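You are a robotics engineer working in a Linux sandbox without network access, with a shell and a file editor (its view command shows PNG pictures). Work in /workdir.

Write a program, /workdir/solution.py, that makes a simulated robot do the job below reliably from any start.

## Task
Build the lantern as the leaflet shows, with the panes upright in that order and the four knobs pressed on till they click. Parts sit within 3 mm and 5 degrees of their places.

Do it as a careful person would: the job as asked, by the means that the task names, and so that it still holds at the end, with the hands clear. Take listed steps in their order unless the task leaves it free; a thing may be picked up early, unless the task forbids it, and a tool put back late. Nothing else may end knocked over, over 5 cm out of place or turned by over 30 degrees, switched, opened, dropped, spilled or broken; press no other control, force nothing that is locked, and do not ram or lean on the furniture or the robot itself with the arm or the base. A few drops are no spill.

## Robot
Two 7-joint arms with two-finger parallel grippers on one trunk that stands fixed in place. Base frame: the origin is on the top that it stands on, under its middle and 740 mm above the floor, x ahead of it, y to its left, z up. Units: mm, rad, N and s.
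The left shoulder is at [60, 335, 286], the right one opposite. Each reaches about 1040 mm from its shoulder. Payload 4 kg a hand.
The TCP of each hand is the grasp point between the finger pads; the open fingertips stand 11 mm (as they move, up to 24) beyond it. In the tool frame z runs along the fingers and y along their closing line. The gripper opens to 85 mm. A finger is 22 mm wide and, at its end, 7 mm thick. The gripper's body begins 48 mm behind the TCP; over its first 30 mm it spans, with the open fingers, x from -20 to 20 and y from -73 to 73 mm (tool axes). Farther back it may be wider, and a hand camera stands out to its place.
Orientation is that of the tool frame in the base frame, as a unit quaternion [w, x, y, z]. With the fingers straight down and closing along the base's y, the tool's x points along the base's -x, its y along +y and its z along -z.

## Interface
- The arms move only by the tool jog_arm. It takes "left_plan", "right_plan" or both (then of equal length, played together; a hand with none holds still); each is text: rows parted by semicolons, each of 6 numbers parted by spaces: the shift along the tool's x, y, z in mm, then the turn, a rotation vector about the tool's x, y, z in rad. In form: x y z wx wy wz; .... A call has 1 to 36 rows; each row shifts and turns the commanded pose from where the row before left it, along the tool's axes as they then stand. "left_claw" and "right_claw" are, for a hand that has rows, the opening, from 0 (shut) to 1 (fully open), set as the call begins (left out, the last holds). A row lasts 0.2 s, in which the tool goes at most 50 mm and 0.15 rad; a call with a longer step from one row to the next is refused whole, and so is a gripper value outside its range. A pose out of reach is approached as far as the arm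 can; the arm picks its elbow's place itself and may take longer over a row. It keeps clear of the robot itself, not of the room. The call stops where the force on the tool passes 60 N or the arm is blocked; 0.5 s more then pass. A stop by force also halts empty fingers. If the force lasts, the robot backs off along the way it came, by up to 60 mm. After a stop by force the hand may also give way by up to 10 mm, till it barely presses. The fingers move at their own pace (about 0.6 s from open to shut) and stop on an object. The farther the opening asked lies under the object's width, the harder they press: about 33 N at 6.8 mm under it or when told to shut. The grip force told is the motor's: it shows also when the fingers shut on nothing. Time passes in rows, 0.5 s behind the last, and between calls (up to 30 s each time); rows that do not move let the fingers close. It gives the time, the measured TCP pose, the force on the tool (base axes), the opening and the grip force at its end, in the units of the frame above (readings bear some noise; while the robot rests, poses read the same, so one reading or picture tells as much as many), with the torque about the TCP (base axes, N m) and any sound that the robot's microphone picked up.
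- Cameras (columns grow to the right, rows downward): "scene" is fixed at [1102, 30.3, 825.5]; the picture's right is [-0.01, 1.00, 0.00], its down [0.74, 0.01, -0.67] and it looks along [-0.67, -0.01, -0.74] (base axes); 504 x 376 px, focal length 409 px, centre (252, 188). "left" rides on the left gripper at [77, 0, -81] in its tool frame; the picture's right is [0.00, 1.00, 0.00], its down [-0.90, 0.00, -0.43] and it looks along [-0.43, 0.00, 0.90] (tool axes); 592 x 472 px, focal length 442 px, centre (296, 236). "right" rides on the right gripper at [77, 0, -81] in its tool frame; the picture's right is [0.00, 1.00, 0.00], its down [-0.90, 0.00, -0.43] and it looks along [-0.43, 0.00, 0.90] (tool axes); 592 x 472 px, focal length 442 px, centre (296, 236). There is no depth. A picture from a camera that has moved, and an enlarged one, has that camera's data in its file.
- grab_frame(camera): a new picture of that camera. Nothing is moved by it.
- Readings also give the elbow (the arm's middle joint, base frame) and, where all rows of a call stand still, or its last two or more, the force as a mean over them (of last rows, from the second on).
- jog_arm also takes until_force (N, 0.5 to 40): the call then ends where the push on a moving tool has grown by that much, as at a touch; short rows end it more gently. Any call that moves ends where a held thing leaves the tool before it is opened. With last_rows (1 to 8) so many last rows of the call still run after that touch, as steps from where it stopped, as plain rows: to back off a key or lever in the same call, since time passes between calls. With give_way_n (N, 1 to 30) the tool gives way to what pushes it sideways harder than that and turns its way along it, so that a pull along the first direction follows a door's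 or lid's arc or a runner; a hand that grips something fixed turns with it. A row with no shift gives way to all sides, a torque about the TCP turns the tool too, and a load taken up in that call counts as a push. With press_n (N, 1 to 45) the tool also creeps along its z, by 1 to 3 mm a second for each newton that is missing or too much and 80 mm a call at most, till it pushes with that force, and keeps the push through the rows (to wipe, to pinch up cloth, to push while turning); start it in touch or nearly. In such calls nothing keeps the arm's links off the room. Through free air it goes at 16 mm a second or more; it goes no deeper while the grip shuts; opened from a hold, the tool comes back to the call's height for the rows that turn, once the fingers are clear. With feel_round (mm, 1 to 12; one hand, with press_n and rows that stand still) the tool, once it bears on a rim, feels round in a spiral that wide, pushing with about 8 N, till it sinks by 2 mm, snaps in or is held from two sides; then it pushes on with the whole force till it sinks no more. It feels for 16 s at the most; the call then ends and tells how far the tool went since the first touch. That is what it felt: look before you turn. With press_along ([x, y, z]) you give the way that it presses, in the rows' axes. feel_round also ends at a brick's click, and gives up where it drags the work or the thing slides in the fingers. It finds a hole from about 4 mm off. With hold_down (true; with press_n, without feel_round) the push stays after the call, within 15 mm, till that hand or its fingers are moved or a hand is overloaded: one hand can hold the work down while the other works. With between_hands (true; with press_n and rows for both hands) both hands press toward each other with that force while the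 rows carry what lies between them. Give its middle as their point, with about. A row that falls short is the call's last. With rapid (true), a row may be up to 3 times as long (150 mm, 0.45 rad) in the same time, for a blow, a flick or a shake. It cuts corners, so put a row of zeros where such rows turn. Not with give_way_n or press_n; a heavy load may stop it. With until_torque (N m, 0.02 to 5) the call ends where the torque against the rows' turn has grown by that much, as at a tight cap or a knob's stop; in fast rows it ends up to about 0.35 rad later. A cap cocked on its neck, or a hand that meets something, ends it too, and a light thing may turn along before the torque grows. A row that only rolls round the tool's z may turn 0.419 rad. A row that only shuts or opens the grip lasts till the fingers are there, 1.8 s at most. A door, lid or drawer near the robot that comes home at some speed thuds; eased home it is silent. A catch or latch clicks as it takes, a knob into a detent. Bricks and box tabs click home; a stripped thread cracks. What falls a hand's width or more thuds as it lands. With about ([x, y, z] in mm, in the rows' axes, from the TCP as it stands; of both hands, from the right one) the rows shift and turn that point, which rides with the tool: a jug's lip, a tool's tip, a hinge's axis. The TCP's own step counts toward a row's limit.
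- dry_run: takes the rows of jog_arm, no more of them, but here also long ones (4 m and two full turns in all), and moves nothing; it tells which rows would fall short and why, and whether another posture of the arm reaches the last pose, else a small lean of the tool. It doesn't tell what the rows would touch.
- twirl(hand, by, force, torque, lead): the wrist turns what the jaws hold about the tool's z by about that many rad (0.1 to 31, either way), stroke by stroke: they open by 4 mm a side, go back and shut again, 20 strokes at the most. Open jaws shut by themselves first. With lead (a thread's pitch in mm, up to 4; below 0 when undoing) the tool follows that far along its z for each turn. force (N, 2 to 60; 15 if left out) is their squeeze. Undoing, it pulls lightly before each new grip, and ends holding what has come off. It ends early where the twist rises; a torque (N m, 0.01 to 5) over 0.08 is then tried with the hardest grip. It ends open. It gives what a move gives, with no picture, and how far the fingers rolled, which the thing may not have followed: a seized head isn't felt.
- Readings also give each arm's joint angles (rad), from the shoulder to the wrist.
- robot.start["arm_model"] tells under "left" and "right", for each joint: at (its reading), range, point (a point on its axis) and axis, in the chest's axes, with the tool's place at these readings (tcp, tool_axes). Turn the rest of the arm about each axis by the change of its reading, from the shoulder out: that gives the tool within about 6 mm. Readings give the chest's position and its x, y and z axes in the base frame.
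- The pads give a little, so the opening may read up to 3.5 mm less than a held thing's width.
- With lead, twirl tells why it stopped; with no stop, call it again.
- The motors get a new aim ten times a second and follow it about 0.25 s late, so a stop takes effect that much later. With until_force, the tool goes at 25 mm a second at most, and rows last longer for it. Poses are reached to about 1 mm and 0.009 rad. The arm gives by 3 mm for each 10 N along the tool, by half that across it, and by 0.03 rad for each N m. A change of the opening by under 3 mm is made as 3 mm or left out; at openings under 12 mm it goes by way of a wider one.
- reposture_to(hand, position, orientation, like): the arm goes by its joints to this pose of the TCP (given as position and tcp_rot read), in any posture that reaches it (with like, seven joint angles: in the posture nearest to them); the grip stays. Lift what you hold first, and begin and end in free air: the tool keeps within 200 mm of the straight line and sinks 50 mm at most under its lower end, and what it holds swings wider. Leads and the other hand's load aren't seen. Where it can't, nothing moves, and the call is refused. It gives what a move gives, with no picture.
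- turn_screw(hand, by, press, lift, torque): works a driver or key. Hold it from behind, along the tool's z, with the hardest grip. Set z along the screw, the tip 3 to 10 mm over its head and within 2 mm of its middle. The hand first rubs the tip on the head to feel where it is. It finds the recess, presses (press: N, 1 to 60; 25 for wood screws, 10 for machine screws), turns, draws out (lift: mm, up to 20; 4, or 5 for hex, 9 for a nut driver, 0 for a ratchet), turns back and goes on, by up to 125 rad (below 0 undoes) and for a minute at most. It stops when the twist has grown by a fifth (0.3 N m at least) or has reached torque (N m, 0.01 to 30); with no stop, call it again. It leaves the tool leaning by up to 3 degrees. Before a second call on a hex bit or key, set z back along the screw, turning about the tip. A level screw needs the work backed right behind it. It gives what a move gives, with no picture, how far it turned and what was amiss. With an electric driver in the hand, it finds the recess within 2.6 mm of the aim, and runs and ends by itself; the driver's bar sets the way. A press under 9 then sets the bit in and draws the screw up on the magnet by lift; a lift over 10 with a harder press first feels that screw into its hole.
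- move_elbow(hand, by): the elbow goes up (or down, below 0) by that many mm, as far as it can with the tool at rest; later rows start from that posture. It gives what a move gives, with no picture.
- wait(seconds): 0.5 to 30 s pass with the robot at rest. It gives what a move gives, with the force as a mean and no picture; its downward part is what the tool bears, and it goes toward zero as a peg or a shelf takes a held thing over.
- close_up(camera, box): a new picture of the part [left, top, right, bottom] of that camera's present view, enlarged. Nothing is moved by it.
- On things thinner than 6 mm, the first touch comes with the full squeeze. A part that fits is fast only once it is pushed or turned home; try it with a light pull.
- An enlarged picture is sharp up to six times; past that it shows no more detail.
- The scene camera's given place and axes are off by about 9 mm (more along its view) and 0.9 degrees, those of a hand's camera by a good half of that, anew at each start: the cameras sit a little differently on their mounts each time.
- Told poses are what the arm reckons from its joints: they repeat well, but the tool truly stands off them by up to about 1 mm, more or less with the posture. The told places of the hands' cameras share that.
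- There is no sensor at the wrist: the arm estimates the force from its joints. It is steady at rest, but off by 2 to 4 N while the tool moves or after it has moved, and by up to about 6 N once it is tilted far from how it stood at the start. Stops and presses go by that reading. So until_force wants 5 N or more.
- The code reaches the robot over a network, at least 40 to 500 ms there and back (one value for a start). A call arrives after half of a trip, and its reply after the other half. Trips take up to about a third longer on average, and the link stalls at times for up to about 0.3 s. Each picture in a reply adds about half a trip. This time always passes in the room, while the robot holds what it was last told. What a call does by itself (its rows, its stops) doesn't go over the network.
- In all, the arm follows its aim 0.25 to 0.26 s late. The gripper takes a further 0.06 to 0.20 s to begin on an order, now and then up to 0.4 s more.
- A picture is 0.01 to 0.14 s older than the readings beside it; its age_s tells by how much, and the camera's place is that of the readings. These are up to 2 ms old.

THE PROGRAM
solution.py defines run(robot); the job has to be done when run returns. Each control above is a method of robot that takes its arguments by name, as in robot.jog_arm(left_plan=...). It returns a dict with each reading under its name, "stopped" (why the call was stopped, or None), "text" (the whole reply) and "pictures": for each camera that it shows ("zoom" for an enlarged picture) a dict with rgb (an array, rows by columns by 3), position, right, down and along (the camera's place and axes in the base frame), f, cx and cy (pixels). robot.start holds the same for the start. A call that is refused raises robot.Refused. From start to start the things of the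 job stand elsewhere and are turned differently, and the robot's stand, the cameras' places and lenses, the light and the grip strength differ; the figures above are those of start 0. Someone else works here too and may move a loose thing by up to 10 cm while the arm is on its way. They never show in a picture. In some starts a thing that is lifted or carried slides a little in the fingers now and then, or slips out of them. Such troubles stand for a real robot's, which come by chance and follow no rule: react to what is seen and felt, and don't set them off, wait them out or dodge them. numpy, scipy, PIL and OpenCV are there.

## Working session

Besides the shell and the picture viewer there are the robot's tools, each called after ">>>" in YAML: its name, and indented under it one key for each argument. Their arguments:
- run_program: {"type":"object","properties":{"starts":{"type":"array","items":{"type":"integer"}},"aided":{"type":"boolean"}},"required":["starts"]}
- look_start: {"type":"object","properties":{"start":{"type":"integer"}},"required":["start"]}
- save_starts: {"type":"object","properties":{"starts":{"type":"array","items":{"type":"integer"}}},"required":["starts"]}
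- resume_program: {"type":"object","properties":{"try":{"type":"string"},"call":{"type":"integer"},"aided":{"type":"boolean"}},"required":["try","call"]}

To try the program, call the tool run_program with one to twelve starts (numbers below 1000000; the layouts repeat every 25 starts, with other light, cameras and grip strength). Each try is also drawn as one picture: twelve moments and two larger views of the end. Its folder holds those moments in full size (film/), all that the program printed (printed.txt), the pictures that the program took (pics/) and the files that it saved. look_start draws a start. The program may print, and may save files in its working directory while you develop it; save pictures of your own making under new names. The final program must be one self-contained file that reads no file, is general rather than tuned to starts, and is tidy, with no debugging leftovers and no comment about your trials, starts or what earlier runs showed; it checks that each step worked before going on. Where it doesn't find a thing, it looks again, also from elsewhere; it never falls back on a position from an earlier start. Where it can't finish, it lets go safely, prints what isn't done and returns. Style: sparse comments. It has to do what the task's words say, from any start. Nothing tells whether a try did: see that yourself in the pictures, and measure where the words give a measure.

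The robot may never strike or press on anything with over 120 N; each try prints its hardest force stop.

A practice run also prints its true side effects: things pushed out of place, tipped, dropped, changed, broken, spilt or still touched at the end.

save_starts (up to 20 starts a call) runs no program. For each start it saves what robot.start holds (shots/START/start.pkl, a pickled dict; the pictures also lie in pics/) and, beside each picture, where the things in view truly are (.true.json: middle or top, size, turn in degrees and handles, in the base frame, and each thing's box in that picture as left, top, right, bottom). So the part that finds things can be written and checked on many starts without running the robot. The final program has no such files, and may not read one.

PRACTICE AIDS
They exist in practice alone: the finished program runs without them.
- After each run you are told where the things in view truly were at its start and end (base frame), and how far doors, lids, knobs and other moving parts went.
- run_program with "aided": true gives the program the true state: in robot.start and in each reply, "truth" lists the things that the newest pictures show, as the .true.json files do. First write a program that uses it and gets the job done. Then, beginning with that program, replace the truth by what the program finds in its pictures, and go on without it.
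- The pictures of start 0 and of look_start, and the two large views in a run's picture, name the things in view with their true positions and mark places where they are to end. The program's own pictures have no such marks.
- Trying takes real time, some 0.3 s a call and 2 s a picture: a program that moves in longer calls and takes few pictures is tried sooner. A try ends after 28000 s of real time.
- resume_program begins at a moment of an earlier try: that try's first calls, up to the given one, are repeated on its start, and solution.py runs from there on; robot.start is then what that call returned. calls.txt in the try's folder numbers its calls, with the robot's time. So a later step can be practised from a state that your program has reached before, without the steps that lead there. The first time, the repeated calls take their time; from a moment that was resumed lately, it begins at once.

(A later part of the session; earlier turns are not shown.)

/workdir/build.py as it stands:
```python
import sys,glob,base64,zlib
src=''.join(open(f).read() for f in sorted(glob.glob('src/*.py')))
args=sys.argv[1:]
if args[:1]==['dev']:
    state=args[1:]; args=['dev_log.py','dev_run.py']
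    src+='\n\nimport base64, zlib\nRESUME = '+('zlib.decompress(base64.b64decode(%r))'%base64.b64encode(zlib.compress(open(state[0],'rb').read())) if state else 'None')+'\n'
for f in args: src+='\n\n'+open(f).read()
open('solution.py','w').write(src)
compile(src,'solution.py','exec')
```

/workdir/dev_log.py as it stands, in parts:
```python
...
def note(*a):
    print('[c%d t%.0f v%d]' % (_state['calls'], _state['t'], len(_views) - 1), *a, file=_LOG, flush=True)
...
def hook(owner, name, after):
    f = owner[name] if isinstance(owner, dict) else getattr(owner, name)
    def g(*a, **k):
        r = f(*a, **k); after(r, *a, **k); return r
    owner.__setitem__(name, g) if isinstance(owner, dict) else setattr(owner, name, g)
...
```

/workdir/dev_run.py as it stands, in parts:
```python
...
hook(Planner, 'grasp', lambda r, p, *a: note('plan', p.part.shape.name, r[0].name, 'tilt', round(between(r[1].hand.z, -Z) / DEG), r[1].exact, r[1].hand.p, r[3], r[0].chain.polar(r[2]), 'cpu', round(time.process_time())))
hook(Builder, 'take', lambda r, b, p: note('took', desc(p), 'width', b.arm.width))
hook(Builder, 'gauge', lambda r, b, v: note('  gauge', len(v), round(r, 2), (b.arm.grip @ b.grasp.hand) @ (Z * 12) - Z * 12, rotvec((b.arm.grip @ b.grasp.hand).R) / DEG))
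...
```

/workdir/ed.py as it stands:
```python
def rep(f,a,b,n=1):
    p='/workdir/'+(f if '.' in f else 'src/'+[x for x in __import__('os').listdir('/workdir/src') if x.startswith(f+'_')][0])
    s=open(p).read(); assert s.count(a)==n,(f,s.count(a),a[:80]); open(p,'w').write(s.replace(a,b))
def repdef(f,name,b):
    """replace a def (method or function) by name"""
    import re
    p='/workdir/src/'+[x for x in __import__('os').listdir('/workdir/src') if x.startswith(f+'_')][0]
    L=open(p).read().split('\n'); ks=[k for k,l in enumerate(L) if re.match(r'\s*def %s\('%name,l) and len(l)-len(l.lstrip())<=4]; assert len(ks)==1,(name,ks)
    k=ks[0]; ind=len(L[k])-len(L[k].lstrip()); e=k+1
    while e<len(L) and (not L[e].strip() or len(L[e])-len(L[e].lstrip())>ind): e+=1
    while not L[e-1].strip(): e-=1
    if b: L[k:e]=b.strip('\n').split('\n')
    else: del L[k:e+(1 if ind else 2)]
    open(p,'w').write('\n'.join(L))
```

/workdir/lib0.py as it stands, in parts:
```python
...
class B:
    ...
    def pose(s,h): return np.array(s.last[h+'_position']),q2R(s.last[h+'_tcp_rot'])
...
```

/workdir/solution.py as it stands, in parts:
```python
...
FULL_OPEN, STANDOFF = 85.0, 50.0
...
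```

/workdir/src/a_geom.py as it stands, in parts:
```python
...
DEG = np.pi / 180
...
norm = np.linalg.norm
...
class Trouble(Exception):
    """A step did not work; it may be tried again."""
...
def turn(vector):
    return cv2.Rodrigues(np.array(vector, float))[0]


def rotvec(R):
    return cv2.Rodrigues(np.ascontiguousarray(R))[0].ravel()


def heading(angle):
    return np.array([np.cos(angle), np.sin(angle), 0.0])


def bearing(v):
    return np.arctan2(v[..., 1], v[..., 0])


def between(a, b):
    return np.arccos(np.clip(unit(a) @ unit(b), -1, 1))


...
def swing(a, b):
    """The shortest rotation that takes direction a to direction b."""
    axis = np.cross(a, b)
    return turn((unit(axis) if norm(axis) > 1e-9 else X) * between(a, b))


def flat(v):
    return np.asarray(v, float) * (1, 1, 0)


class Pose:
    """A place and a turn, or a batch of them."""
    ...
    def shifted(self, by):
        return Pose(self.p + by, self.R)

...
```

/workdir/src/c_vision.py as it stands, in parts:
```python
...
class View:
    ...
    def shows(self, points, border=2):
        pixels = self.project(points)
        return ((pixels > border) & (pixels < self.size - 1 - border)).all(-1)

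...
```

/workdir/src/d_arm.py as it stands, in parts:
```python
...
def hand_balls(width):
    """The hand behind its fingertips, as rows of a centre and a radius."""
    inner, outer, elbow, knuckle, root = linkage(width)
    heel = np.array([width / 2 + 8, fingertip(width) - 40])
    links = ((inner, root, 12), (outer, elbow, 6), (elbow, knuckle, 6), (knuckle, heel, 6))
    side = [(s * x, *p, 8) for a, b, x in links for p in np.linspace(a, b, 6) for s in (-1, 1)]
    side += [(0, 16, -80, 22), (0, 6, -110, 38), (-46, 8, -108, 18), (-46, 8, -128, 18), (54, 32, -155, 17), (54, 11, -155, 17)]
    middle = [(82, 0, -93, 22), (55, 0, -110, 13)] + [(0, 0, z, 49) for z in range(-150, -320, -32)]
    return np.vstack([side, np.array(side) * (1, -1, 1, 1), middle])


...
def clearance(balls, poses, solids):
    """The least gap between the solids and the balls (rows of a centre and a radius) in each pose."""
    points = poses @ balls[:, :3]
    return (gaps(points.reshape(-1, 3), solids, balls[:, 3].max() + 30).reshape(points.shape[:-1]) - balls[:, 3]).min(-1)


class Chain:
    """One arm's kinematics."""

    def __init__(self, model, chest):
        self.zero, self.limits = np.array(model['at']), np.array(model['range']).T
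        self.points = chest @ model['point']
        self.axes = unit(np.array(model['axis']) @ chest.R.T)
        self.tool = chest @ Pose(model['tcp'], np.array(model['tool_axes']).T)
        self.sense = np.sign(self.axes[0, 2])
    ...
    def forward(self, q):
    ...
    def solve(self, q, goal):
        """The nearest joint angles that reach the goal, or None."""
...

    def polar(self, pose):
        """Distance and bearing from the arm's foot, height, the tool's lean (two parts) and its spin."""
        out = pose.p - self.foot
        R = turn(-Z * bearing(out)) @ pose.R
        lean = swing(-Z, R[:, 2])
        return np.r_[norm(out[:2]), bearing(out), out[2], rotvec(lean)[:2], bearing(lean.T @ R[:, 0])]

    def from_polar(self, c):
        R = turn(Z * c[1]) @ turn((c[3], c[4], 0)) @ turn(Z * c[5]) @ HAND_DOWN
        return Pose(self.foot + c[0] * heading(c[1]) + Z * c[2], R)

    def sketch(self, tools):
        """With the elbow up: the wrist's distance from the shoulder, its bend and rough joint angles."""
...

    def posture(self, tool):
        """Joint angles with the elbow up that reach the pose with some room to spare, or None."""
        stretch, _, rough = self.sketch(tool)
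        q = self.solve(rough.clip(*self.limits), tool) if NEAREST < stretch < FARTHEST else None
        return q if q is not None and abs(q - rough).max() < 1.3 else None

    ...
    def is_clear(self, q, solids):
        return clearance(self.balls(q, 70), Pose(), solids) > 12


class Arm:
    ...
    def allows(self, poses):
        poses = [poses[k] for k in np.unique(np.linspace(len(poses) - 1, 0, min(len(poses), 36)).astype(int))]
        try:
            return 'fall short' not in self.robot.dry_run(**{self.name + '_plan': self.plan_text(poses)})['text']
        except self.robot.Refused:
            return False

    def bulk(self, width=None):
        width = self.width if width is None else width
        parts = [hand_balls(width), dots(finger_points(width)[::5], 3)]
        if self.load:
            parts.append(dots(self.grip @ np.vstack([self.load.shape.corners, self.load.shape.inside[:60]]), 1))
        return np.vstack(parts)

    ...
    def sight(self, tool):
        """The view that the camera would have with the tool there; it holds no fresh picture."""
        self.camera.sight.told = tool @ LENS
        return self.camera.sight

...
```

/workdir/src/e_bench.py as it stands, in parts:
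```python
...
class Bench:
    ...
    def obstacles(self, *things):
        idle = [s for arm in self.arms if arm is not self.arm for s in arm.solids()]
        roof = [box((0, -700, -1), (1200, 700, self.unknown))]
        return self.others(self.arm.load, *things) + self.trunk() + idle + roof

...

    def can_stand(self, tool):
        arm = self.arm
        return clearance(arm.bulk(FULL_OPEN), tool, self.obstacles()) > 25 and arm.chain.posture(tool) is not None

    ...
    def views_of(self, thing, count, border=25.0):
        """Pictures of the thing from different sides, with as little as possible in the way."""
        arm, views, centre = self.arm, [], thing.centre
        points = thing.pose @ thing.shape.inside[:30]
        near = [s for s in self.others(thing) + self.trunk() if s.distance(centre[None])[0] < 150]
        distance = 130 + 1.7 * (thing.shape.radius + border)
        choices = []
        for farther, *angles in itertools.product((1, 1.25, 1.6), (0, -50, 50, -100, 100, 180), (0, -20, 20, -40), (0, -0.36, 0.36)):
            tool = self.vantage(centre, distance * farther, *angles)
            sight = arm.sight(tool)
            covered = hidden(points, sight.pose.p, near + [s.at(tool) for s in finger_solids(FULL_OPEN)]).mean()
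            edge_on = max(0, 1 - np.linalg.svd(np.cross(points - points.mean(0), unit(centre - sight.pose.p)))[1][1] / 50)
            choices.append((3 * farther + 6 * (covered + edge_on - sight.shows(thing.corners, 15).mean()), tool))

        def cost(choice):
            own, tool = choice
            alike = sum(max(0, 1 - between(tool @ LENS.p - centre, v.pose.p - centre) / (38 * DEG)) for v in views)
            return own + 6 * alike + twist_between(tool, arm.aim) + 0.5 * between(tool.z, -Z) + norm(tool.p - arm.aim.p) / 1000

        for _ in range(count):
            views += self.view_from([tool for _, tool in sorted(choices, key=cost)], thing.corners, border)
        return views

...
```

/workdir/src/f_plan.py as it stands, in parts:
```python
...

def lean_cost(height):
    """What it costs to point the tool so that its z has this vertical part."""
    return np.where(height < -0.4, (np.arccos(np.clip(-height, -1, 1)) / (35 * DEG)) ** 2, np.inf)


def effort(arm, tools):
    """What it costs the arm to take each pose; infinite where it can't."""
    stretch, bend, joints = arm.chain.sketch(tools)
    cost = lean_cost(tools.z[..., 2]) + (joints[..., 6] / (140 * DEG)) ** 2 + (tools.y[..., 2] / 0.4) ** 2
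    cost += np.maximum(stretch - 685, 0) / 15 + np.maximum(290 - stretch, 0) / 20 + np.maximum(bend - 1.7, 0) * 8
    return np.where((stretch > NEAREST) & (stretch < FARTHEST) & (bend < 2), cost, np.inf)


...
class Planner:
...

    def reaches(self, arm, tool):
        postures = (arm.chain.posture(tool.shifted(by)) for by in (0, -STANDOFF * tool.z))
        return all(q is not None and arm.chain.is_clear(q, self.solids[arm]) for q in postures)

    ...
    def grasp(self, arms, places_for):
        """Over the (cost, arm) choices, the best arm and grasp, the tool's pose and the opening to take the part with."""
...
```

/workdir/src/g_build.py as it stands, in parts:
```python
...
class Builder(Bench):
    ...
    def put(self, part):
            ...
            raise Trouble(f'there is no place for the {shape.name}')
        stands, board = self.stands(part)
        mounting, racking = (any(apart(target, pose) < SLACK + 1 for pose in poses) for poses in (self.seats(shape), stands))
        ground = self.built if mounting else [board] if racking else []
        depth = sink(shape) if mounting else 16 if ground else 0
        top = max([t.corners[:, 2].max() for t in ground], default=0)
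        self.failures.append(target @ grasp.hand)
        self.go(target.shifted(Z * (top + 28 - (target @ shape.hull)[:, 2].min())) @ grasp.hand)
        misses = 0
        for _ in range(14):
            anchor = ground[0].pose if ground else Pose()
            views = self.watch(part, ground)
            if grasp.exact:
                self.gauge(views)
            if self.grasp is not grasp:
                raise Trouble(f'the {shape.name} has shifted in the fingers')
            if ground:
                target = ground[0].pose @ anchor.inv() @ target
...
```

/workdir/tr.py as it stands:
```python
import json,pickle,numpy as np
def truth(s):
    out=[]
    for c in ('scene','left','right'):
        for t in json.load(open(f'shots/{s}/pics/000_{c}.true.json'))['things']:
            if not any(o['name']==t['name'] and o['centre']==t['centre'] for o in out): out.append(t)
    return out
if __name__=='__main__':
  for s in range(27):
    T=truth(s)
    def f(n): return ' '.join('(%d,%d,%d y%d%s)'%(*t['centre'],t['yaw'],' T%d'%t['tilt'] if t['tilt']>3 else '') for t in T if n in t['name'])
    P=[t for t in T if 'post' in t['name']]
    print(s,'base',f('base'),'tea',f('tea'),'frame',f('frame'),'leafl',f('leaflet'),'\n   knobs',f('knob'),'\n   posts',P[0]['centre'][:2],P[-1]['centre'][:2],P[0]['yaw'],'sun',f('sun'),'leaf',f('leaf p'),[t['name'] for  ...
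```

```bash
cd /workdir && export OMP_NUM_THREADS=1; (python3 sim.py 17 12 v > v/s1.txt 2>&1 &  python3 sim.py 22 v > v/s2.txt 2>&1; wait); cat v/s1.txt v/s2.txt | grep -v "True post\|pane c\|plan post" | cut -c1-200
```

```text
    plan tealight c[ 351.  -260.    31.1] yaw-21.1 lean0.0 right tilt 0 True [-0.    0.   29.38] 51 [299.3    0.24  45.38   0.     0.    -0.08] 0.7s
    put True tealight c[ 522.  -218.    31.1] yaw-171.0 lean0.0 [475.38   0.24  95.38   0.     0.    -0.08]
    noway right [308.35   1.23 240.19   0.     0.    -1.05] [198.51   1.55 232.72  -0.17  -0.31  -0.5 ]
    str0.6 [ 0.21  0.25 -1.21  1.98  0.27  1.09 -1.36]
    plan frame c[ 867. -287.   14.] yaw172.0 lean0.0 right tilt 22 True [ 6.8  44.   27.95] 38 [794.14   0.    36.95  -0.05  -0.39  -0.14] 0.1s
    put True frame c[ 522. -218.  125.] yaw-171.0 lean0.0 [447.94   0.14 194.14   0.    -0.39   0.01]
    plan knob c[133.  -58.   10.7] yaw147.6 lean0.0 right tilt 8 True [-1.96  0.   27.87] 33.4 [283.57   1.31  27.87   0.02   0.13  -0.13] 0.8s
    put True knob c[ 570.1 -252.9  140.7] yaw-171.0 lean0.0 [524.33   0.15 207.44  -0.     0.13   0.01]
    plan knob c[ 320.  -300.    26.7] yaw86.2 lean0.0 right tilt 8 True [-1.96  0.   27.87] 33.4 [263.68   0.11  43.87   0.     0.13  -0.01] 0.4s
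    put True knob c[ 487.1 -266.1  140.7] yaw-171.0 lean0.0 [440.33   0.15 207.44  -0.     0.13   0.01]
    plan knob c[ 176.  -294.    26.7] yaw-136.3 lean0.0 right tilt 30 True [-9.    0.   28.59] 33.4 [130.44   0.3   44.59   0.03   0.52  -0.06] 0.4s
    put True knob c[ 473.9 -183.1  140.7] yaw-161.0 lean0.0 [473.24   0.34 201.89   0.     0.52  -0.01]
    plan knob c[169.  -32.    9.4] yaw64.6 lean85.0 left tilt 30 True [-13.33   0.    26.09] 33.4 [367.68  -1.25  23.99  -0.66  -0.69  -0.76] 0.7s
    noway left [629.16  -0.94 361.56   0.02  -0.26  -1.85] [339.24  -1.17  52.67  -0.72  -0.64  -0.85]
    str0.6 [ 0.61  0.72 -0.88  0.87  0.63  1.49  1.54]
    noway left [450.    0.5 400.    0.    0.    0. ] [339.24  -1.17  52.67  -0.72  -0.64  -0.85]
    left arm found no free way
    noway right [386.85   1.23 107.57   0.     0.    -1.76] [393.73   1.36  87.51   0.05   0.35  -1.02]
    str0.6 [ 0.74  0.58 -0.69  1.98  0.53  0.77 -2.27]
    noway right [450.   -0.5 400.    0.    0.   -0. ] [393.73   1.36  87.51   0.05   0.35  -1.02]
    plan knob c[169.  -32.    9.4] yaw64.6 lean85.0 right tilt 75 True [17.39  0.   17.66] 33.4 [322.7    1.22  27.29   0.02   0.17  -0.09] 0.7s
    SHORT [435.76  -0.13  48.6    0.64  -0.83   0.66] [-0.07  1.31  0.92  2.4  -2.02  1.99  3.02]
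    put False knob c[ 542.4 -358.6   12.4] yaw-150.0 lean15.0 [435.76  -0.13  48.6    0.64  -0.83   0.66]
    knob stop
    str1.4 [-0.07  1.31  0.92  2.4  -2.02  1.99  3.02]
    plan knob c[ 542.4 -358.6   10.7] yaw30.0 lean0.0 right tilt 0 True [-0.  0. 28.] 33.4 [483.25  -0.06  28.     0.     0.     0.06] 0.8s
    put True knob c[ 556.9 -169.9  140.7] yaw-161.0 lean0.0 [522.05   0.31 208.     0.     0.     0.02]
17 ok t753 cpu19 maxplan1.4 takes 16 {'noway': 5, 'str0.6': 3, 'left arm found no free way': 1, 'SHORT': 1, 'knob stop': 1, 'str1.4': 1}
    plan tealight c[ 376.  -268.    31.7] yaw100.6 lean40.0 right tilt 8 True [-2.4   0.   29.22] 51 [323.24   0.22  43.85  -0.58   0.09  -1.1 ] 3.5s
    put True tealight c[ 462.  -153.    31.1] yaw-154.0 lean0.0 [447.99   0.42  94.79  -0.01   0.13   0.04]
    noway right [361.42   1.2  202.96   0.05   0.35  -1.03] [198.31   1.55 232.72  -0.17  -0.31  -0.5 ]
    str0.6 [ 0.6   0.68 -0.93  1.61  0.38  1.45 -1.45]
    plan frame c[ 849. -150.   14.] yaw-38.0 lean0.0 right tilt 22 True [-6.8  44.   27.95] 38 [776.65   0.26  36.95   0.24  -0.31   0.65] 0.1s
    put True frame c[ 462. -153.  125.] yaw-14.0 lean0.0 [448.37   0.53 194.14  -0.27  -0.28  -0.77]
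    plan knob c[178.  -47.   10.7] yaw71.9 lean0.0 right tilt 0 True [-0.  0. 28.] 33.4 [306.39   1.18  28.     0.     0.     0.08] 0.6s
    put True knob c[ 492.6 -203.9  140.7] yaw-164.0 lean0.0 [450.44   0.28 208.     0.     0.    -0.  ]
    plan knob c[ 320.  -300.    26.7] yaw140.3 lean0.0 right tilt 8 True [-1.96  0.   27.87] 33.4 [263.56   0.11  43.87  -0.01   0.13   0.07] 0.7s
    put True knob c[ 512.9 -122.4  140.7] yaw-154.0 lean0.0 [506.53   0.43 207.44  -0.     0.13   0.02]
    plan knob c[ 274.  -276.    26.7] yaw19.7 lean0.0 right tilt 15 True [-3.88  0.   27.49] 33.4 [224.43   0.25  43.49   0.02   0.26  -0.08] 0.5s
    put True knob c[ 411.1 -183.6  140.7] yaw-154.0 lean0.0 [397.02   0.4  205.79  -0.01   0.26   0.06]
    plan knob c[ 217.  -209.    26.7] yaw75.9 lean0.0 right tilt 15 True [-3.88  0.   27.49] 33.4 [201.9    0.66  43.49   0.01   0.26  -0.03] 0.5s
    put True knob c[ 431.4 -102.1  140.7] yaw-144.0 lean0.0 [452.35   0.55 205.79  -0.02   0.26   0.08]
12 ok t602 cpu17 maxplan3.5 takes 14 {'noway': 1, 'str0.6': 1}
    plan tealight c[ 395.  -179.    18.5] yaw146.9 lean90.0 right tilt 75 True [-14.85   0.    14.98] 51 [365.5    0.42  33.13  -0.13  -0.29  -1.02] 0.3s
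    put False tealight c[ 493.5 -323.8   22.3] yaw-150.0 lean30.0 [476.44   0.06  65.01  -0.35   0.7    0.46]
    tealight stop
    SHORT [514.8    0.1  107.43  -0.32   0.72   0.42] [0.29 1.29 0.31 0.59 0.01 2.01 0.43]
    SHORT [534.21   0.12 128.64  -0.31   0.72   0.41] [0.29 1.29 0.31 0.59 0.01 2.01 0.43]
    SHORT [372.13   0.12 133.04   0.     0.     0.76] [ 0.22  0.39  0.13  2.02 -0.07  0.74  0.84]
    plan tealight c[ 493.5 -323.8   15.1] yaw-150.0 lean0.0 right tilt 0 True [-0.    0.   29.38] 51 [433.7    0.01  29.38   0.     0.    -0.01] 0.8s
    put True tealight c[ 534.  -175.    31.1] yaw-162.0 lean0.0 [498.86   0.32  95.38   0.     0.    -0.  ]
    noway right [325.29   1.24 240.19   0.     0.    -1.04] [213.74   1.54 232.72  -0.16  -0.31  -0.46]
    plan frame c[ 841. -151.   14.] yaw1.0 lean0.0 right tilt 22 True [ 6.8  44.   27.95] 38 [786.8    0.17  36.95  -0.06  -0.39  -0.15] 0.1s
    put True frame c[ 534. -175.  125.] yaw168.0 lean0.0 [455.05   0.26 194.14  -0.18  -0.35  -0.47]
    noway right [242.42   1.01 124.9    0.     0.    -1.11] [197.12   0.84 136.02   0.     0.    -1.81]
    str0.6 [ 2.07  0.4   1.38  2.43 -0.61  0.73 -0.32]
    plan knob c[ 198.  -193.    26.7] yaw35.5 lean0.0 right tilt 15 True [-3.88  0.   27.49] 33.4 [198.41   0.78  43.49  -0.     0.26   0.01] 0.6s
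    put True knob c[ 583.8 -142.6  140.7] yaw-162.0 lean0.0 [573.28   0.34 205.79   0.01   0.26  -0.03]
    plan knob c[ 148.  -162.    26.7] yaw79.9 lean0.0 right tilt 15 True [-3.88  0.   27.49] 33.4 [193.54   1.09  43.49   0.01   0.26  -0.04] 0.5s
    put True knob c[ 484.2 -207.3  140.7] yaw-162.0 lean0.0 [458.54   0.28 205.79  -0.01   0.26   0.03]
    plan knob c[ 236.  -349.    10.7] yaw-98.0 lean0.0 right tilt 23 True [-6.89  0.   29.63] 33.4 [184.12  -0.11  29.63   0.01   0.39  -0.03] 0.3s
    put True knob c[ 501.7 -125.2  140.7] yaw-152.0 lean0.0 [512.96   0.44 205.82  -0.02   0.39   0.05]
    noway right [128.37   2.14 107.33   0.18   0.3   -0.56] [127.54  -0.83 122.04   0.46   0.52   1.54]
    noway right [128.37   2.14 107.33   0.18   0.3   -0.56] [450.   -0.5 400.    0.    0.   -0. ]
    str0.6 [ 1.03  0.55 -1.16  2.48  0.44  0.78 -0.99]
    plan knob c[  59.  -239.     9.4] yaw-175.8 lean86.0 right tilt 30 True [-13.33   0.    26.09] 26.4 [91.11  1.74 23.81 -0.97  0.09 -1.66] 0.4s
    noway right [127.54  -0.83 122.04   0.46   0.52   1.54] [103.57   2.15  51.77  -0.86   0.47  -2.07]
    right arm found no free way
    noway right [128.37   2.14 107.33   0.18   0.3   -0.56] [127.54  -0.83 122.04   0.46   0.52   1.54]
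    noway right [128.37   2.14 107.33   0.18   0.3   -0.56] [450.   -0.5 400.    0.    0.   -0. ]
    str0.6 [ 1.32  0.36 -0.69  2.49  0.12  0.7  -0.55]
    plan knob c[  59.  -239.     9.4] yaw-175.8 lean86.0 right tilt 30 True [-15.06   0.    25.09] 26.4 [91.01  1.73 25.47 -0.97  0.08 -1.65] 0.5s
    noway right [127.54  -0.83 122.04   0.46   0.52   1.54] [103.03   2.14  53.43  -0.86   0.46  -2.06]
    right arm found no free way
    noway right [128.37   2.14 107.33   0.18   0.3   -0.56] [127.54  -0.83 122.04   0.46   0.52   1.54]
    noway right [128.37   2.14 107.33   0.18   0.3   -0.56] [450.   -0.5 400.    0.    0.   -0. ]
    str0.6 [ 1.32  0.36 -0.69  2.49  0.12  0.7  -0.55]
    plan knob c[  59.  -239.     9.4] yaw-175.8 lean86.0 right tilt 38 False [-10.19   0.    28.39] 37 [99.82  1.53 27.13  0.3   0.58 -0.48] 0.4s
    noway right [99.82  1.53 57.13  0.3   0.58 -0.48] [450.5    0.02  56.39   0.01   0.65  -0.02]
    right arm found no free way
    put False knob c[ 500.  -320.    10.7] yaw120.0 lean0.0 [461.21  -0.05  68.06   0.55   0.36  -0.99]
    knob stop
    plan knob c[ 500.  -320.    10.7] yaw-153.8 lean0.0 right tilt 0 True [-0.  0. 28.] 33.4 [440.31   0.02  28.     0.     0.     0.26] 0.9s
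    put True knob c[ 566.4 -224.8  140.7] yaw-172.0 lean0.0 [517.34   0.2  208.     0.     0.    -0.06]
22 ok t753 cpu21 maxplan1.4 takes 18 {'tealight stop': 1, 'SHORT': 3, 'noway': 11, 'str0.6': 4, 'right arm found no free way': 3, 'knob stop': 1}
```

```bash
cd /workdir && cat > t.py <<'E'
from ed import *
repdef('d','polar','''    def polar(self, pose):
        """The wrist's distance and bearing from the arm's foot; the tool's height, lean (two parts) and spin."""
        out = pose.p - WRIST * pose.z - self.foot
        R = turn(-Z * bearing(out)) @ pose.R
        lean = swing(-Z, R[:, 2])
        return np.r_[norm(out[:2]), bearing(out), pose.p[2], rotvec(lean)[:2], bearing(lean.T @ R[:, 0])]''')
rep('d','''return Pose(self.foot + c[0] * heading(c[1]) + Z * c[2], R)''','''return Pose(self.foot + c[0] * heading(c[1]) + WRIST * flat(R[:, 2]) + Z * c[2], R)''')
rep('d','''    side += [(0, 16, -80, 22), (0, 6, -110, 38), (-46, 8, -108, 18), (-46, 8, -128, 18), (54, 32, -155, 17), (54, 11, -155, 17)]
    middle = [(82, 0, -93, 22), (55, 0, -110, 13)] + [(0, 0, z, 49) for z in range(-150, -320, -32)]''','''    side += [(0, 16, -80, 22), (0, 6, -110, 40), (-46, 8, -108, 22), (-46, 8, -128, 22), (54, 32, -155, 22), (54, 11, -155, 22)]
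    middle = [(82, 0, -93, 26), (55, 0, -110, 16)] + [(0, 0, z, 54) for z in range(-150, -320, -32)]''')
rep('d','''    def posture(self, tool):''','''    def effort(self, tools):
        """What it costs the arm to take each pose; infinite where it can't."""
        stretch, bend, q = self.sketch(tools)
        strains = (stretch - 685) / 15, (290 - stretch) / 20, (bend - 1.6) * 8, -q[..., 5] * 2, (abs(q[..., 0]) - 1.6) * 4
        cost = lean_cost(tools.z[..., 2]) + (q[..., 6] / 2.4) ** 2 + (tools.y[..., 2] / 0.4) ** 2 + np.maximum(strains, 0).sum(0)
        return np.where((stretch > NEAREST) & (stretch < FARTHEST) & (bend < 1.95), cost, np.inf)

    def reaches(self, tool, solids):
        q = self.posture(tool) if self.effort(tool) < np.inf else None
        return q is not None and self.is_clear(q, solids)

    def posture(self, tool):''')
rep('d','''class Chain:''','''def lean_cost(height):
    """What it costs to point the tool so that its z has this vertical part."""
    lean = np.arccos(np.clip(-height, -1, 1)) / DEG
    return np.where(lean < 66, (lean / 35) ** 2 + (np.maximum(lean - 46, 0) / 8) ** 2, np.inf)


class Chain:''')
repdef('f','lean_cost',''); repdef('f','effort',''); repdef('f','reaches','''    def reaches(self, arm, tool):
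        return all(arm.chain.reaches(tool.shifted(by), self.solids[arm]) for by in (0, -STANDOFF * tool.z, STANDOFF * Z))''')
rep('f','effort(arm, tools)','arm.chain.effort(tools)')
repdef('e','can_stand','''    def can_stand(self, tool):
        solids = self.obstacles()
        return clearance(self.arm.bulk(FULL_OPEN), tool, solids) > 25 and self.arm.chain.reaches(tool, solids)''')
rep('e','''            choices.append((3 * farther + 6 * (covered + edge_on - sight.shows(thing.corners, 15).mean()), tool))
''','''            unseen = covered + edge_on - sight.shows(thing.corners, 15).mean()
            choices.append((3 * farther + 6 * unseen + 0.3 * arm.chain.effort(tool), tool))
''')
rep('e',''' + 0.5 * between(tool.z, -Z) + norm(tool.p''',''' + norm(tool.p''')
rep('g','''        misses = 0
''','''        goal = target @ grasp.hand
        if not arm.allows([goal, goal.shifted(-STANDOFF * goal.z)]):
            raise Trouble(f'the {arm.name} arm does not reach the place for the {shape.name}')
        misses = 0
''')
E
python3 t.py; export OMP_NUM_THREADS=1; (timeout 570 python3 sim.py $(seq 0 12) seed=1 > v/s1.txt 2>&1 &  timeout 570 python3 sim.py $(seq 13 24) seed=1 > v/s2.txt 2>&1; wait); cat v/s1.txt v/s2.txt | cut -c1-260
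```

```text
0 ok t683 cpu17 maxplan1.5 takes 15 {'knob stop': 1}
1 ok t596 cpu16 maxplan1.5 takes 14 {}
2 ok t647 cpu17 maxplan1.5 takes 15 {'str1.4': 1, 'knob stop': 1}
3 ok t663 cpu18 maxplan1.4 takes 14 {'noway': 2, 'str0.6': 1}
4 ok t604 cpu15 maxplan1.3 takes 14 {}
5 ok t668 cpu17 maxplan1.6 takes 14 {'noway': 3, 'str1.4': 1}
6 ok t646 cpu16 maxplan1.3 takes 14 {'noway': 1}
7 ok t659 cpu16 maxplan1.4 takes 14 {'noway': 1, 'str0.6': 1}
8 ok t646 cpu16 maxplan1.5 takes 14 {}
9 ok t657 cpu16 maxplan1.3 takes 15 {'tealight stop': 1, 'noway': 2, 'str0.6': 2}
10 ok t627 cpu15 maxplan1.3 takes 14 {'noway': 1, 'str0.6': 1}
11 ok t594 cpu15 maxplan1.3 takes 14 {}
12 ok t612 cpu15 maxplan1.3 takes 14 {'noway': 1, 'str0.6': 1}
13 ok t651 cpu16 maxplan1.6 takes 14 {'noway': 1}
14 ok t678 cpu17 maxplan1.4 takes 14 {'noway': 2, 'str0.6': 1}
15 ok t678 cpu17 maxplan1.4 takes 14 {'noway': 3, 'str0.6': 2}
16 ok t603 cpu14 maxplan1.4 takes 14 {'str1.4': 1}
17 ok t643 cpu17 maxplan1.5 takes 15 {'knob stop': 1}
18 ok t589 cpu15 maxplan1.6 takes 14 {}
19 ok t609 cpu16 maxplan1.6 takes 14 {'str1.4': 1}
20 ok t637 cpu17 maxplan1.3 takes 15 {'str1.4': 1, 'knob stop': 1}
21 ok t652 cpu17 maxplan1.6 takes 14 {'noway': 1}
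22 ok t698 cpu17 maxplan1.3 takes 15 {'noway': 3, 'str0.6': 2, 'knob stop': 1}
23 ok t682 cpu17 maxplan1.8 takes 14 {'noway': 5, 'str0.6': 2}
24 ok t669 cpu16 maxplan1.5 takes 15 {'noway': 1, 'str0.6': 1, 'knob stop': 1}
```

```bash
cd /workdir && cat >> dev_run.py <<'E'
def _follows(ok, a, path, solids):
    q = a.joints
    for pose in path * bool(ok): q = a.chain.solve(q, pose)
    a.foreseen = q
hook(Arm, 'follows', _follows)
def _elbow(r, a, g, *x, **k):
    if r:
        d = norm(a.chain.forward(a.foreseen)[1][3] - a.chain.forward(a.joints)[1][3])
        if d > 30: note('  elbow off', round(d), a.foreseen, a.joints)
hook(Arm, 'travel', _elbow)
E
sed -i "s/'width', b.arm.width))/'width', b.arm.width, b.arm.squeeze))/" dev_run.py && python3 build.py dev
```

```text
(no output)
```

>>> run_program:
  starts: [1,9,18,8,22,24]
  aided: true

```text
start 1: the program ran to its end; ended at 513 s after 299 calls; force stops 0; side effects: none; picture: runs/017_start1/film.png
truly, at the start (base frame, mm): lantern base middle [458.0, -179.0, 10.0], turned 12.0 degrees; battery tealight middle [313.0, -233.0, 34.0], turned 106.0 degrees; lantern post middle [172.0, -135.0, 69.0], turned 0.0 degrees; lantern post middle [224.0, -135.0, 69.0], turned 0.0 degrees; lantern post middle [276.0, -135.0, 69.0], turned 0.0 degrees; lantern post middle [328.0, -135.0, 69.0], turned 0.0 degrees; blossom pane middle [701.0, -181.0, 59.0], turned -5.0 degrees; sun pane middle [691.0, -297.0, 59.0], turned -5.0 degrees; leaf pane middle [707.0, -124.0, 59.0], turned -5.0 degrees; snowflake pane middle [696.0, -239.0, 59.0], turned -5.0 degrees; lantern frame middle [851.0, -214.0, 14.0], turned 81.0 degrees; lantern knob middle [213.0, -354.0, 11.0], turned -135.0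 degrees; lantern knob middle [141.0, -252.0, 27.0], turned -143.0 degrees; lantern knob middle [259.0, -266.0, 27.0], turned -160.0 degrees; lantern leaflet middle [467.0, 53.0, 133.0], turned -3.0 degrees; lantern pane board middle [774.0, -216.0, 13.0], turned -5.0 degrees
truly, at the end (base frame, mm): lantern base middle [458.0, -179.0, 10.0], turned 12.0 degrees; battery tealight middle [312.0, -235.0, 34.0], turned 105.0 degrees; lantern post middle [172.0, -135.0, 69.0], turned 0.0 degrees; lantern post middle [224.0, -135.0, 69.0], turned 0.0 degrees; lantern post middle [276.0, -135.0, 69.0], turned 0.0 degrees; lantern post middle [328.0, -135.0, 69.0], turned 0.0 degrees; blossom pane middle [701.0, -181.0, 59.0], turned -5.0 degrees; sun pane middle [691.0, -297.0, 59.0], turned -5.0 degrees; leaf pane middle [707.0, -124.0, 59.0], turned -5.0 degrees; snowflake pane middle [696.0, -239.0, 59.0], turned -5.0 degrees; lantern frame middle [851.0, -214.0, 14.0], turned 81.0 degrees; lantern knob middle [213.0, -354.0, 11.0], turned -135.0 degrees; lantern knob middle [141.0, -252.0, 27.0], turned -143.0 degrees; lantern knob middle [259.0, -266.0, 27.0], turned -160.0 degrees
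Not done: the fingers did not close well on the tealight. Still to be mounted: tealight, post, post, post, post, blossom pane, sun pane, leaf pane, snowflake pane, frame, knob, knob, knob, knob.

start 9: the program ran to its end; ended at 206 s after 109 calls; force stops 0; side effects: none; picture: runs/017_start9/film.png
truly, at the start (base frame, mm): lantern base middle [478.0, -180.0, 10.0], turned -20.0 degrees; battery tealight middle [429.0, -263.0, 13.0], turned -45.0 degrees; lantern post middle [172.0, -135.0, 69.0], turned 0.0 degrees; lantern post middle [224.0, -135.0, 69.0], turned 0.0 degrees; lantern post middle [276.0, -135.0, 69.0], turned 0.0 degrees; lantern post middle [328.0, -135.0, 69.0], turned 0.0 degrees; blossom pane middle [691.0, -177.0, 59.0], turned -16.0 degrees; sun pane middle [658.0, -288.0, 59.0], turned -16.0 degrees; leaf pane middle [707.0, -121.0, 59.0], turned -16.0 degrees; snowflake pane middle [675.0, -233.0, 59.0], turned -16.0 degrees; lantern frame middle [848.0, -269.0, 14.0], turned -95.0 degrees; lantern knob middle [198.0, -263.0, 27.0], turned 68.0 degrees; lantern knob middle [214.0, -201.0, 27.0], turned 43.0 degrees; lantern knob middle [265.0, -199.0, 27.0], turned -103.0 degrees; lantern leaflet middle [477.0, 54.0, 133.0], turned 1.0 degrees; lantern post board middle [250.0, -210.0, 8.0], turned 0.0 degrees
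truly, at the end (base frame, mm): lantern base middle [478.0, -180.0, 10.0], turned -20.0 degrees; battery tealight middle [429.0, -263.0, 13.0], turned -48.0 degrees; lantern post middle [172.0, -135.0, 69.0], turned 0.0 degrees; lantern post middle [276.0, -135.0, 69.0], turned 0.0 degrees; lantern post middle [328.0, -135.0, 69.0], turned 0.0 degrees; blossom pane middle [691.0, -177.0, 59.0], turned -16.0 degrees; sun pane middle [658.0, -288.0, 59.0], turned -16.0 degrees; leaf pane middle [707.0, -121.0, 59.0], turned -16.0 degrees; snowflake pane middle [675.0, -233.0, 59.0], turned -16.0 degrees; lantern frame middle [848.0, -269.0, 14.0], turned -95.0 degrees; lantern knob middle [126.0, -148.0, 11.0], turned 55.0 degrees; lantern knob middle [198.0, -263.0, 27.0], turned 68.0 degrees; lantern knob middle [214.0, -201.0, 27.0], turned 43.0 degrees; lantern knob middle [265.0, -199.0, 27.0], turned -103.0 degrees; lantern post board middle [250.0, -210.0, 8.0], turned 0.0 degrees; lantern leaflet middle [477.0, 54.0, 133.0], turned 1.0 degrees
Not done: the left arm found no free way. Still to be mounted: tealight, post, post, post, post, blossom pane, sun pane, leaf pane, snowflake pane, frame, knob, knob, knob, knob.
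The arm was not parked: the left arm found no free way.

start 18: the program ran to its end; ended at 1039 s after 546 calls; force stops 0; side effects: none; picture: runs/017_start18/film.png
truly, at the start (base frame, mm): lantern base middle [529.0, -217.0, 10.0], turned -16.0 degrees; battery tealight middle [347.0, -304.0, 34.0], turned -14.0 degrees; lantern post middle [172.0, -135.0, 69.0], turned 0.0 degrees; lantern post middle [224.0, -135.0, 69.0], turned 0.0 degrees; lantern post middle [276.0, -135.0, 69.0], turned 0.0 degrees; lantern post middle [328.0, -135.0, 69.0], turned 0.0 degrees; blossom pane middle [681.0, -169.0, 59.0], turned -5.0 degrees; sun pane middle [672.0, -285.0, 59.0], turned -5.0 degrees; leaf pane middle [686.0, -111.0, 59.0], turned -5.0 degrees; snowflake pane middle [677.0, -227.0, 59.0], turned -5.0 degrees; lantern frame middle [822.0, -285.0, 14.0], turned 33.0 degrees; lantern knob middle [242.0, -198.0, 27.0], turned 43.0 degrees; lantern knob middle [231.0, -308.0, 27.0], turned -103.0 degrees; lantern leaflet middle [480.0, 45.0, 133.0], turned 2.0 degrees; lantern pane board middle [754.0, -203.0, 13.0], turned -5.0 degrees
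truly, at the end (base frame, mm): lantern base middle [529.0, -217.0, 10.0], turned -16.0 degrees; lantern post middle [581.0, -188.0, 73.0], turned 164.0 degrees; lantern post middle [501.0, -165.0, 73.0], turned -106.0 degrees; lantern post middle [558.0, -269.0, 73.0], turned 74.0 degrees; lantern post middle [477.0, -245.0, 73.0], turned -16.0 degrees; blossom pane middle [517.0, -257.0, 70.0], turned -16.0 degrees; sun pane middle [570.0, -229.0, 70.0], turned 74.0 degrees; leaf pane middle [541.0, -176.0, 70.0], turned -16.0 degrees; snowflake pane middle [489.0, -205.0, 70.0], turned 74.0 degrees; lantern frame middle [529.0, -217.0, 125.0], turned -16.0 degrees; lantern knob middle [581.0, -188.0, 141.0], turned 24.0 degrees; lantern knob middle [558.0, -269.0, 141.0], turned 60.0 degrees; lantern knob middle [477.0, -245.0, 141.0], turned -96.0 degrees; lantern knob middle [501.0, -165.0, 141.0], turned 147.0 degrees
The lantern is built.

start 8: the program ran to its end; ended at 621 s after 304 calls; force stops 0; side effects: none; picture: runs/017_start8/film.png
truly, at the start (base frame, mm): lantern base middle [411.0, 3.0, 10.0], turned 43.0 degrees; battery tealight middle [328.0, -154.0, 34.0], turned -16.0 degrees; lantern post middle [146.0, -186.0, 69.0], turned 45.0 degrees; lantern post middle [183.0, -149.0, 69.0], turned 45.0 degrees; lantern post middle [220.0, -112.0, 69.0], turned 45.0 degrees; lantern post middle [257.0, -76.0, 69.0], turned 45.0 degrees; blossom pane middle [543.0, 138.0, 59.0], turned 41.0 degrees; sun pane middle [618.0, 50.0, 59.0], turned 41.0 degrees; leaf pane middle [505.0, 182.0, 59.0], turned 41.0 degrees; snowflake pane middle [581.0, 94.0, 59.0], turned 41.0 degrees; lantern frame middle [660.0, 234.0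, 14.0], turned 140.0 degrees; lantern knob middle [356.0, -267.0, 11.0], turned 169.0 degrees; lantern knob middle [281.0, -207.0, 27.0], turned 26.0 degrees; lantern knob middle [323.0, -230.0, 27.0], turned -135.0 degrees; lantern leaflet middle [296.0, 210.0, 133.0], turned 45.0 degrees; lantern post board middle [255.0, -184.0, 8.0], turned 45.0 degrees
truly, at the end (base frame, mm): lantern base middle [411.0, 3.0, 10.0], turned 43.0 degrees; battery tealight middle [330.0, -154.0, 34.0], turned -16.0 degrees; lantern post middle [146.0, -186.0, 69.0], turned 45.0 degrees; lantern post middle [183.0, -149.0, 69.0], turned 45.0 degrees; lantern post middle [220.0, -112.0, 69.0], turned 45.0 degrees; lantern post middle [257.0, -76.0, 69.0], turned 45.0 degrees; blossom pane middle [543.0, 138.0, 59.0], turned 41.0 degrees; sun pane middle [618.0, 50.0, 59.0], turned 41.0 degrees; leaf pane middle [505.0, 182.0, 59.0], turned 41.0 degrees; snowflake pane middle [581.0, 94.0, 59.0], turned 41.0 degrees; lantern frame middle [660.0, 234.0, 14.0], turned 140.0 degrees; lantern knob middle [356.0, -267.0, 11.0], turned 169.0 degrees; lantern knob middle [281.0, -207.0, 27.0], turned 26.0 degrees; lantern knob middle [323.0, -230.0, 27.0], turned -135.0 degrees
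Not done: the fingers did not close well on the tealight. Still to be mounted: tealight, post, post, post, post, blossom pane, sun pane, leaf pane, snowflake pane, frame, knob, knob, knob, knob.

start 22: the program ran to its end; ended at 525 s after 308 calls; force stops 0; side effects: none; picture: runs/017_start22/film.png
truly, at the start (base frame, mm): lantern base middle [534.0, -175.0, 10.0], turned -12.0 degrees; battery tealight middle [395.0, -179.0, 18.0], turned 92.0 degrees; lantern post middle [175.0, -117.0, 69.0], turned -1.0 degrees; lantern post middle [227.0, -118.0, 69.0], turned -1.0 degrees; lantern post middle [279.0, -119.0, 69.0], turned -1.0 degrees; lantern post middle [331.0, -119.0, 69.0], turned -1.0 degrees; blossom pane middle [706.0, -174.0, 59.0], turned -1.0 degrees; sun pane middle [705.0, -290.0, 59.0], turned -1.0 degrees; leaf pane middle [707.0, -116.0, 59.0], turned -1.0 degrees; snowflake pane middle [706.0, -232.0, 59.0], turned -1.0 degrees; lantern frame middle [841.0, -151.0, 14.0], turned 1.0 degrees; lantern knob middle [148.0, -162.0, 27.0], turned -149.0 degrees; lantern knob middle [198.0, -193.0, 27.0], turned 170.0 degrees; lantern knob middle [236.0, -349.0, 11.0], turned -60.0 degrees; lantern knob middle [59.0, -239.0, 9.0], turned -102.0 degrees; lantern leaflet middle [500.0, 50.0, 133.0], turned 0.0 degrees
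truly, at the end (base frame, mm): lantern base middle [534.0, -175.0, 10.0], turned -12.0 degrees; battery tealight middle [521.0, -317.0, 18.0], turned 161.0 degrees; lantern post middle [175.0, -117.0, 69.0], turned -1.0 degrees; lantern post middle [227.0, -118.0, 69.0], turned -1.0 degrees; lantern post middle [279.0, -119.0, 69.0], turned -1.0 degrees; lantern post middle [331.0, -119.0, 69.0], turned -1.0 degrees; blossom pane middle [706.0, -174.0, 59.0], turned -1.0 degrees; sun pane middle [705.0, -290.0, 59.0], turned -1.0 degrees; leaf pane middle [707.0, -116.0, 59.0], turned -1.0 degrees; snowflake pane middle [706.0, -232.0, 59.0], turned -1.0 degrees; lantern frame middle [841.0, -151.0, 14.0], turned 1.0 degrees; lantern knob middle [148.0, -162.0, 27.0], turned -149.0 degrees; lantern knob middle [198.0, -193.0, 27.0], turned 170.0 degrees; lantern knob middle [236.0, -349.0, 11.0], turned -60.0 degrees; lantern knob middle [59.0, -239.0, 9.0], turned -102.0 degrees
Not done: the fingers did not close well on the tealight. Still to be mounted: tealight, post, post, post, post, blossom pane, sun pane, leaf pane, snowflake pane, frame, knob, knob, knob, knob.

start 24: the program ran to its end; ended at 510 s after 302 calls; force stops 0; side effects: none; picture: runs/017_start24/film.png
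truly, at the start (base frame, mm): lantern base middle [485.0, -166.0, 10.0], turned 7.0 degrees; battery tealight middle [343.0, -306.0, 34.0], turned 13.0 degrees; lantern post middle [172.0, -135.0, 69.0], turned 0.0 degrees; lantern post middle [224.0, -135.0, 69.0], turned 0.0 degrees; lantern post middle [276.0, -135.0, 69.0], turned 0.0 degrees; lantern post middle [328.0, -135.0, 69.0], turned 0.0 degrees; blossom pane middle [701.0, -185.0, 59.0], turned 8.0 degrees; sun pane middle [717.0, -300.0, 59.0], turned 8.0 degrees; leaf pane middle [692.0, -128.0, 59.0], turned 8.0 degrees; snowflake pane middle [709.0, -242.0, 59.0], turned 8.0 degrees; lantern frame middle [866.0, -177.0, 14.0], turned -73.0 degrees; lantern knob middle [81.0, -204.0, 11.0], turned -31.0 degrees; lantern knob middle [163.0, -266.0, 27.0], turned -22.0 degrees; lantern knob middle [257.0, -341.0, 11.0], turned -158.0 degrees; lantern knob middle [178.0, -388.0, 9.0], turned -26.0 degrees; lantern leaflet middle [500.0, 50.0, 133.0], turned 0.0 degrees
truly, at the end (base frame, mm): lantern base middle [485.0, -166.0, 10.0], turned 7.0 degrees; battery tealight middle [344.0, -306.0, 34.0], turned 12.0 degrees; lantern post middle [172.0, -135.0, 69.0], turned 0.0 degrees; lantern post middle [224.0, -135.0, 69.0], turned 0.0 degrees; lantern post middle [276.0, -135.0, 69.0], turned 0.0 degrees; lantern post middle [328.0, -135.0, 69.0], turned 0.0 degrees; blossom pane middle [701.0, -185.0, 59.0], turned 8.0 degrees; sun pane middle [717.0, -300.0, 59.0], turned 8.0 degrees; leaf pane middle [692.0, -128.0, 59.0], turned 8.0 degrees; snowflake pane middle [709.0, -242.0, 59.0], turned 8.0 degrees; lantern frame middle [866.0, -177.0, 14.0], turned -73.0 degrees; lantern knob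 middle [81.0, -204.0, 11.0], turned -31.0 degrees; lantern knob middle [163.0, -266.0, 27.0], turned -22.0 degrees; lantern knob middle [257.0, -341.0, 11.0], turned -158.0 degrees; lantern knob middle [178.0, -388.0, 9.0], turned -26.0 degrees
Not done: the fingers did not close well on the tealight. Still to be mounted: tealight, post, post, post, post, blossom pane, sun pane, leaf pane, snowflake pane, frame, knob, knob, knob, knob.
```

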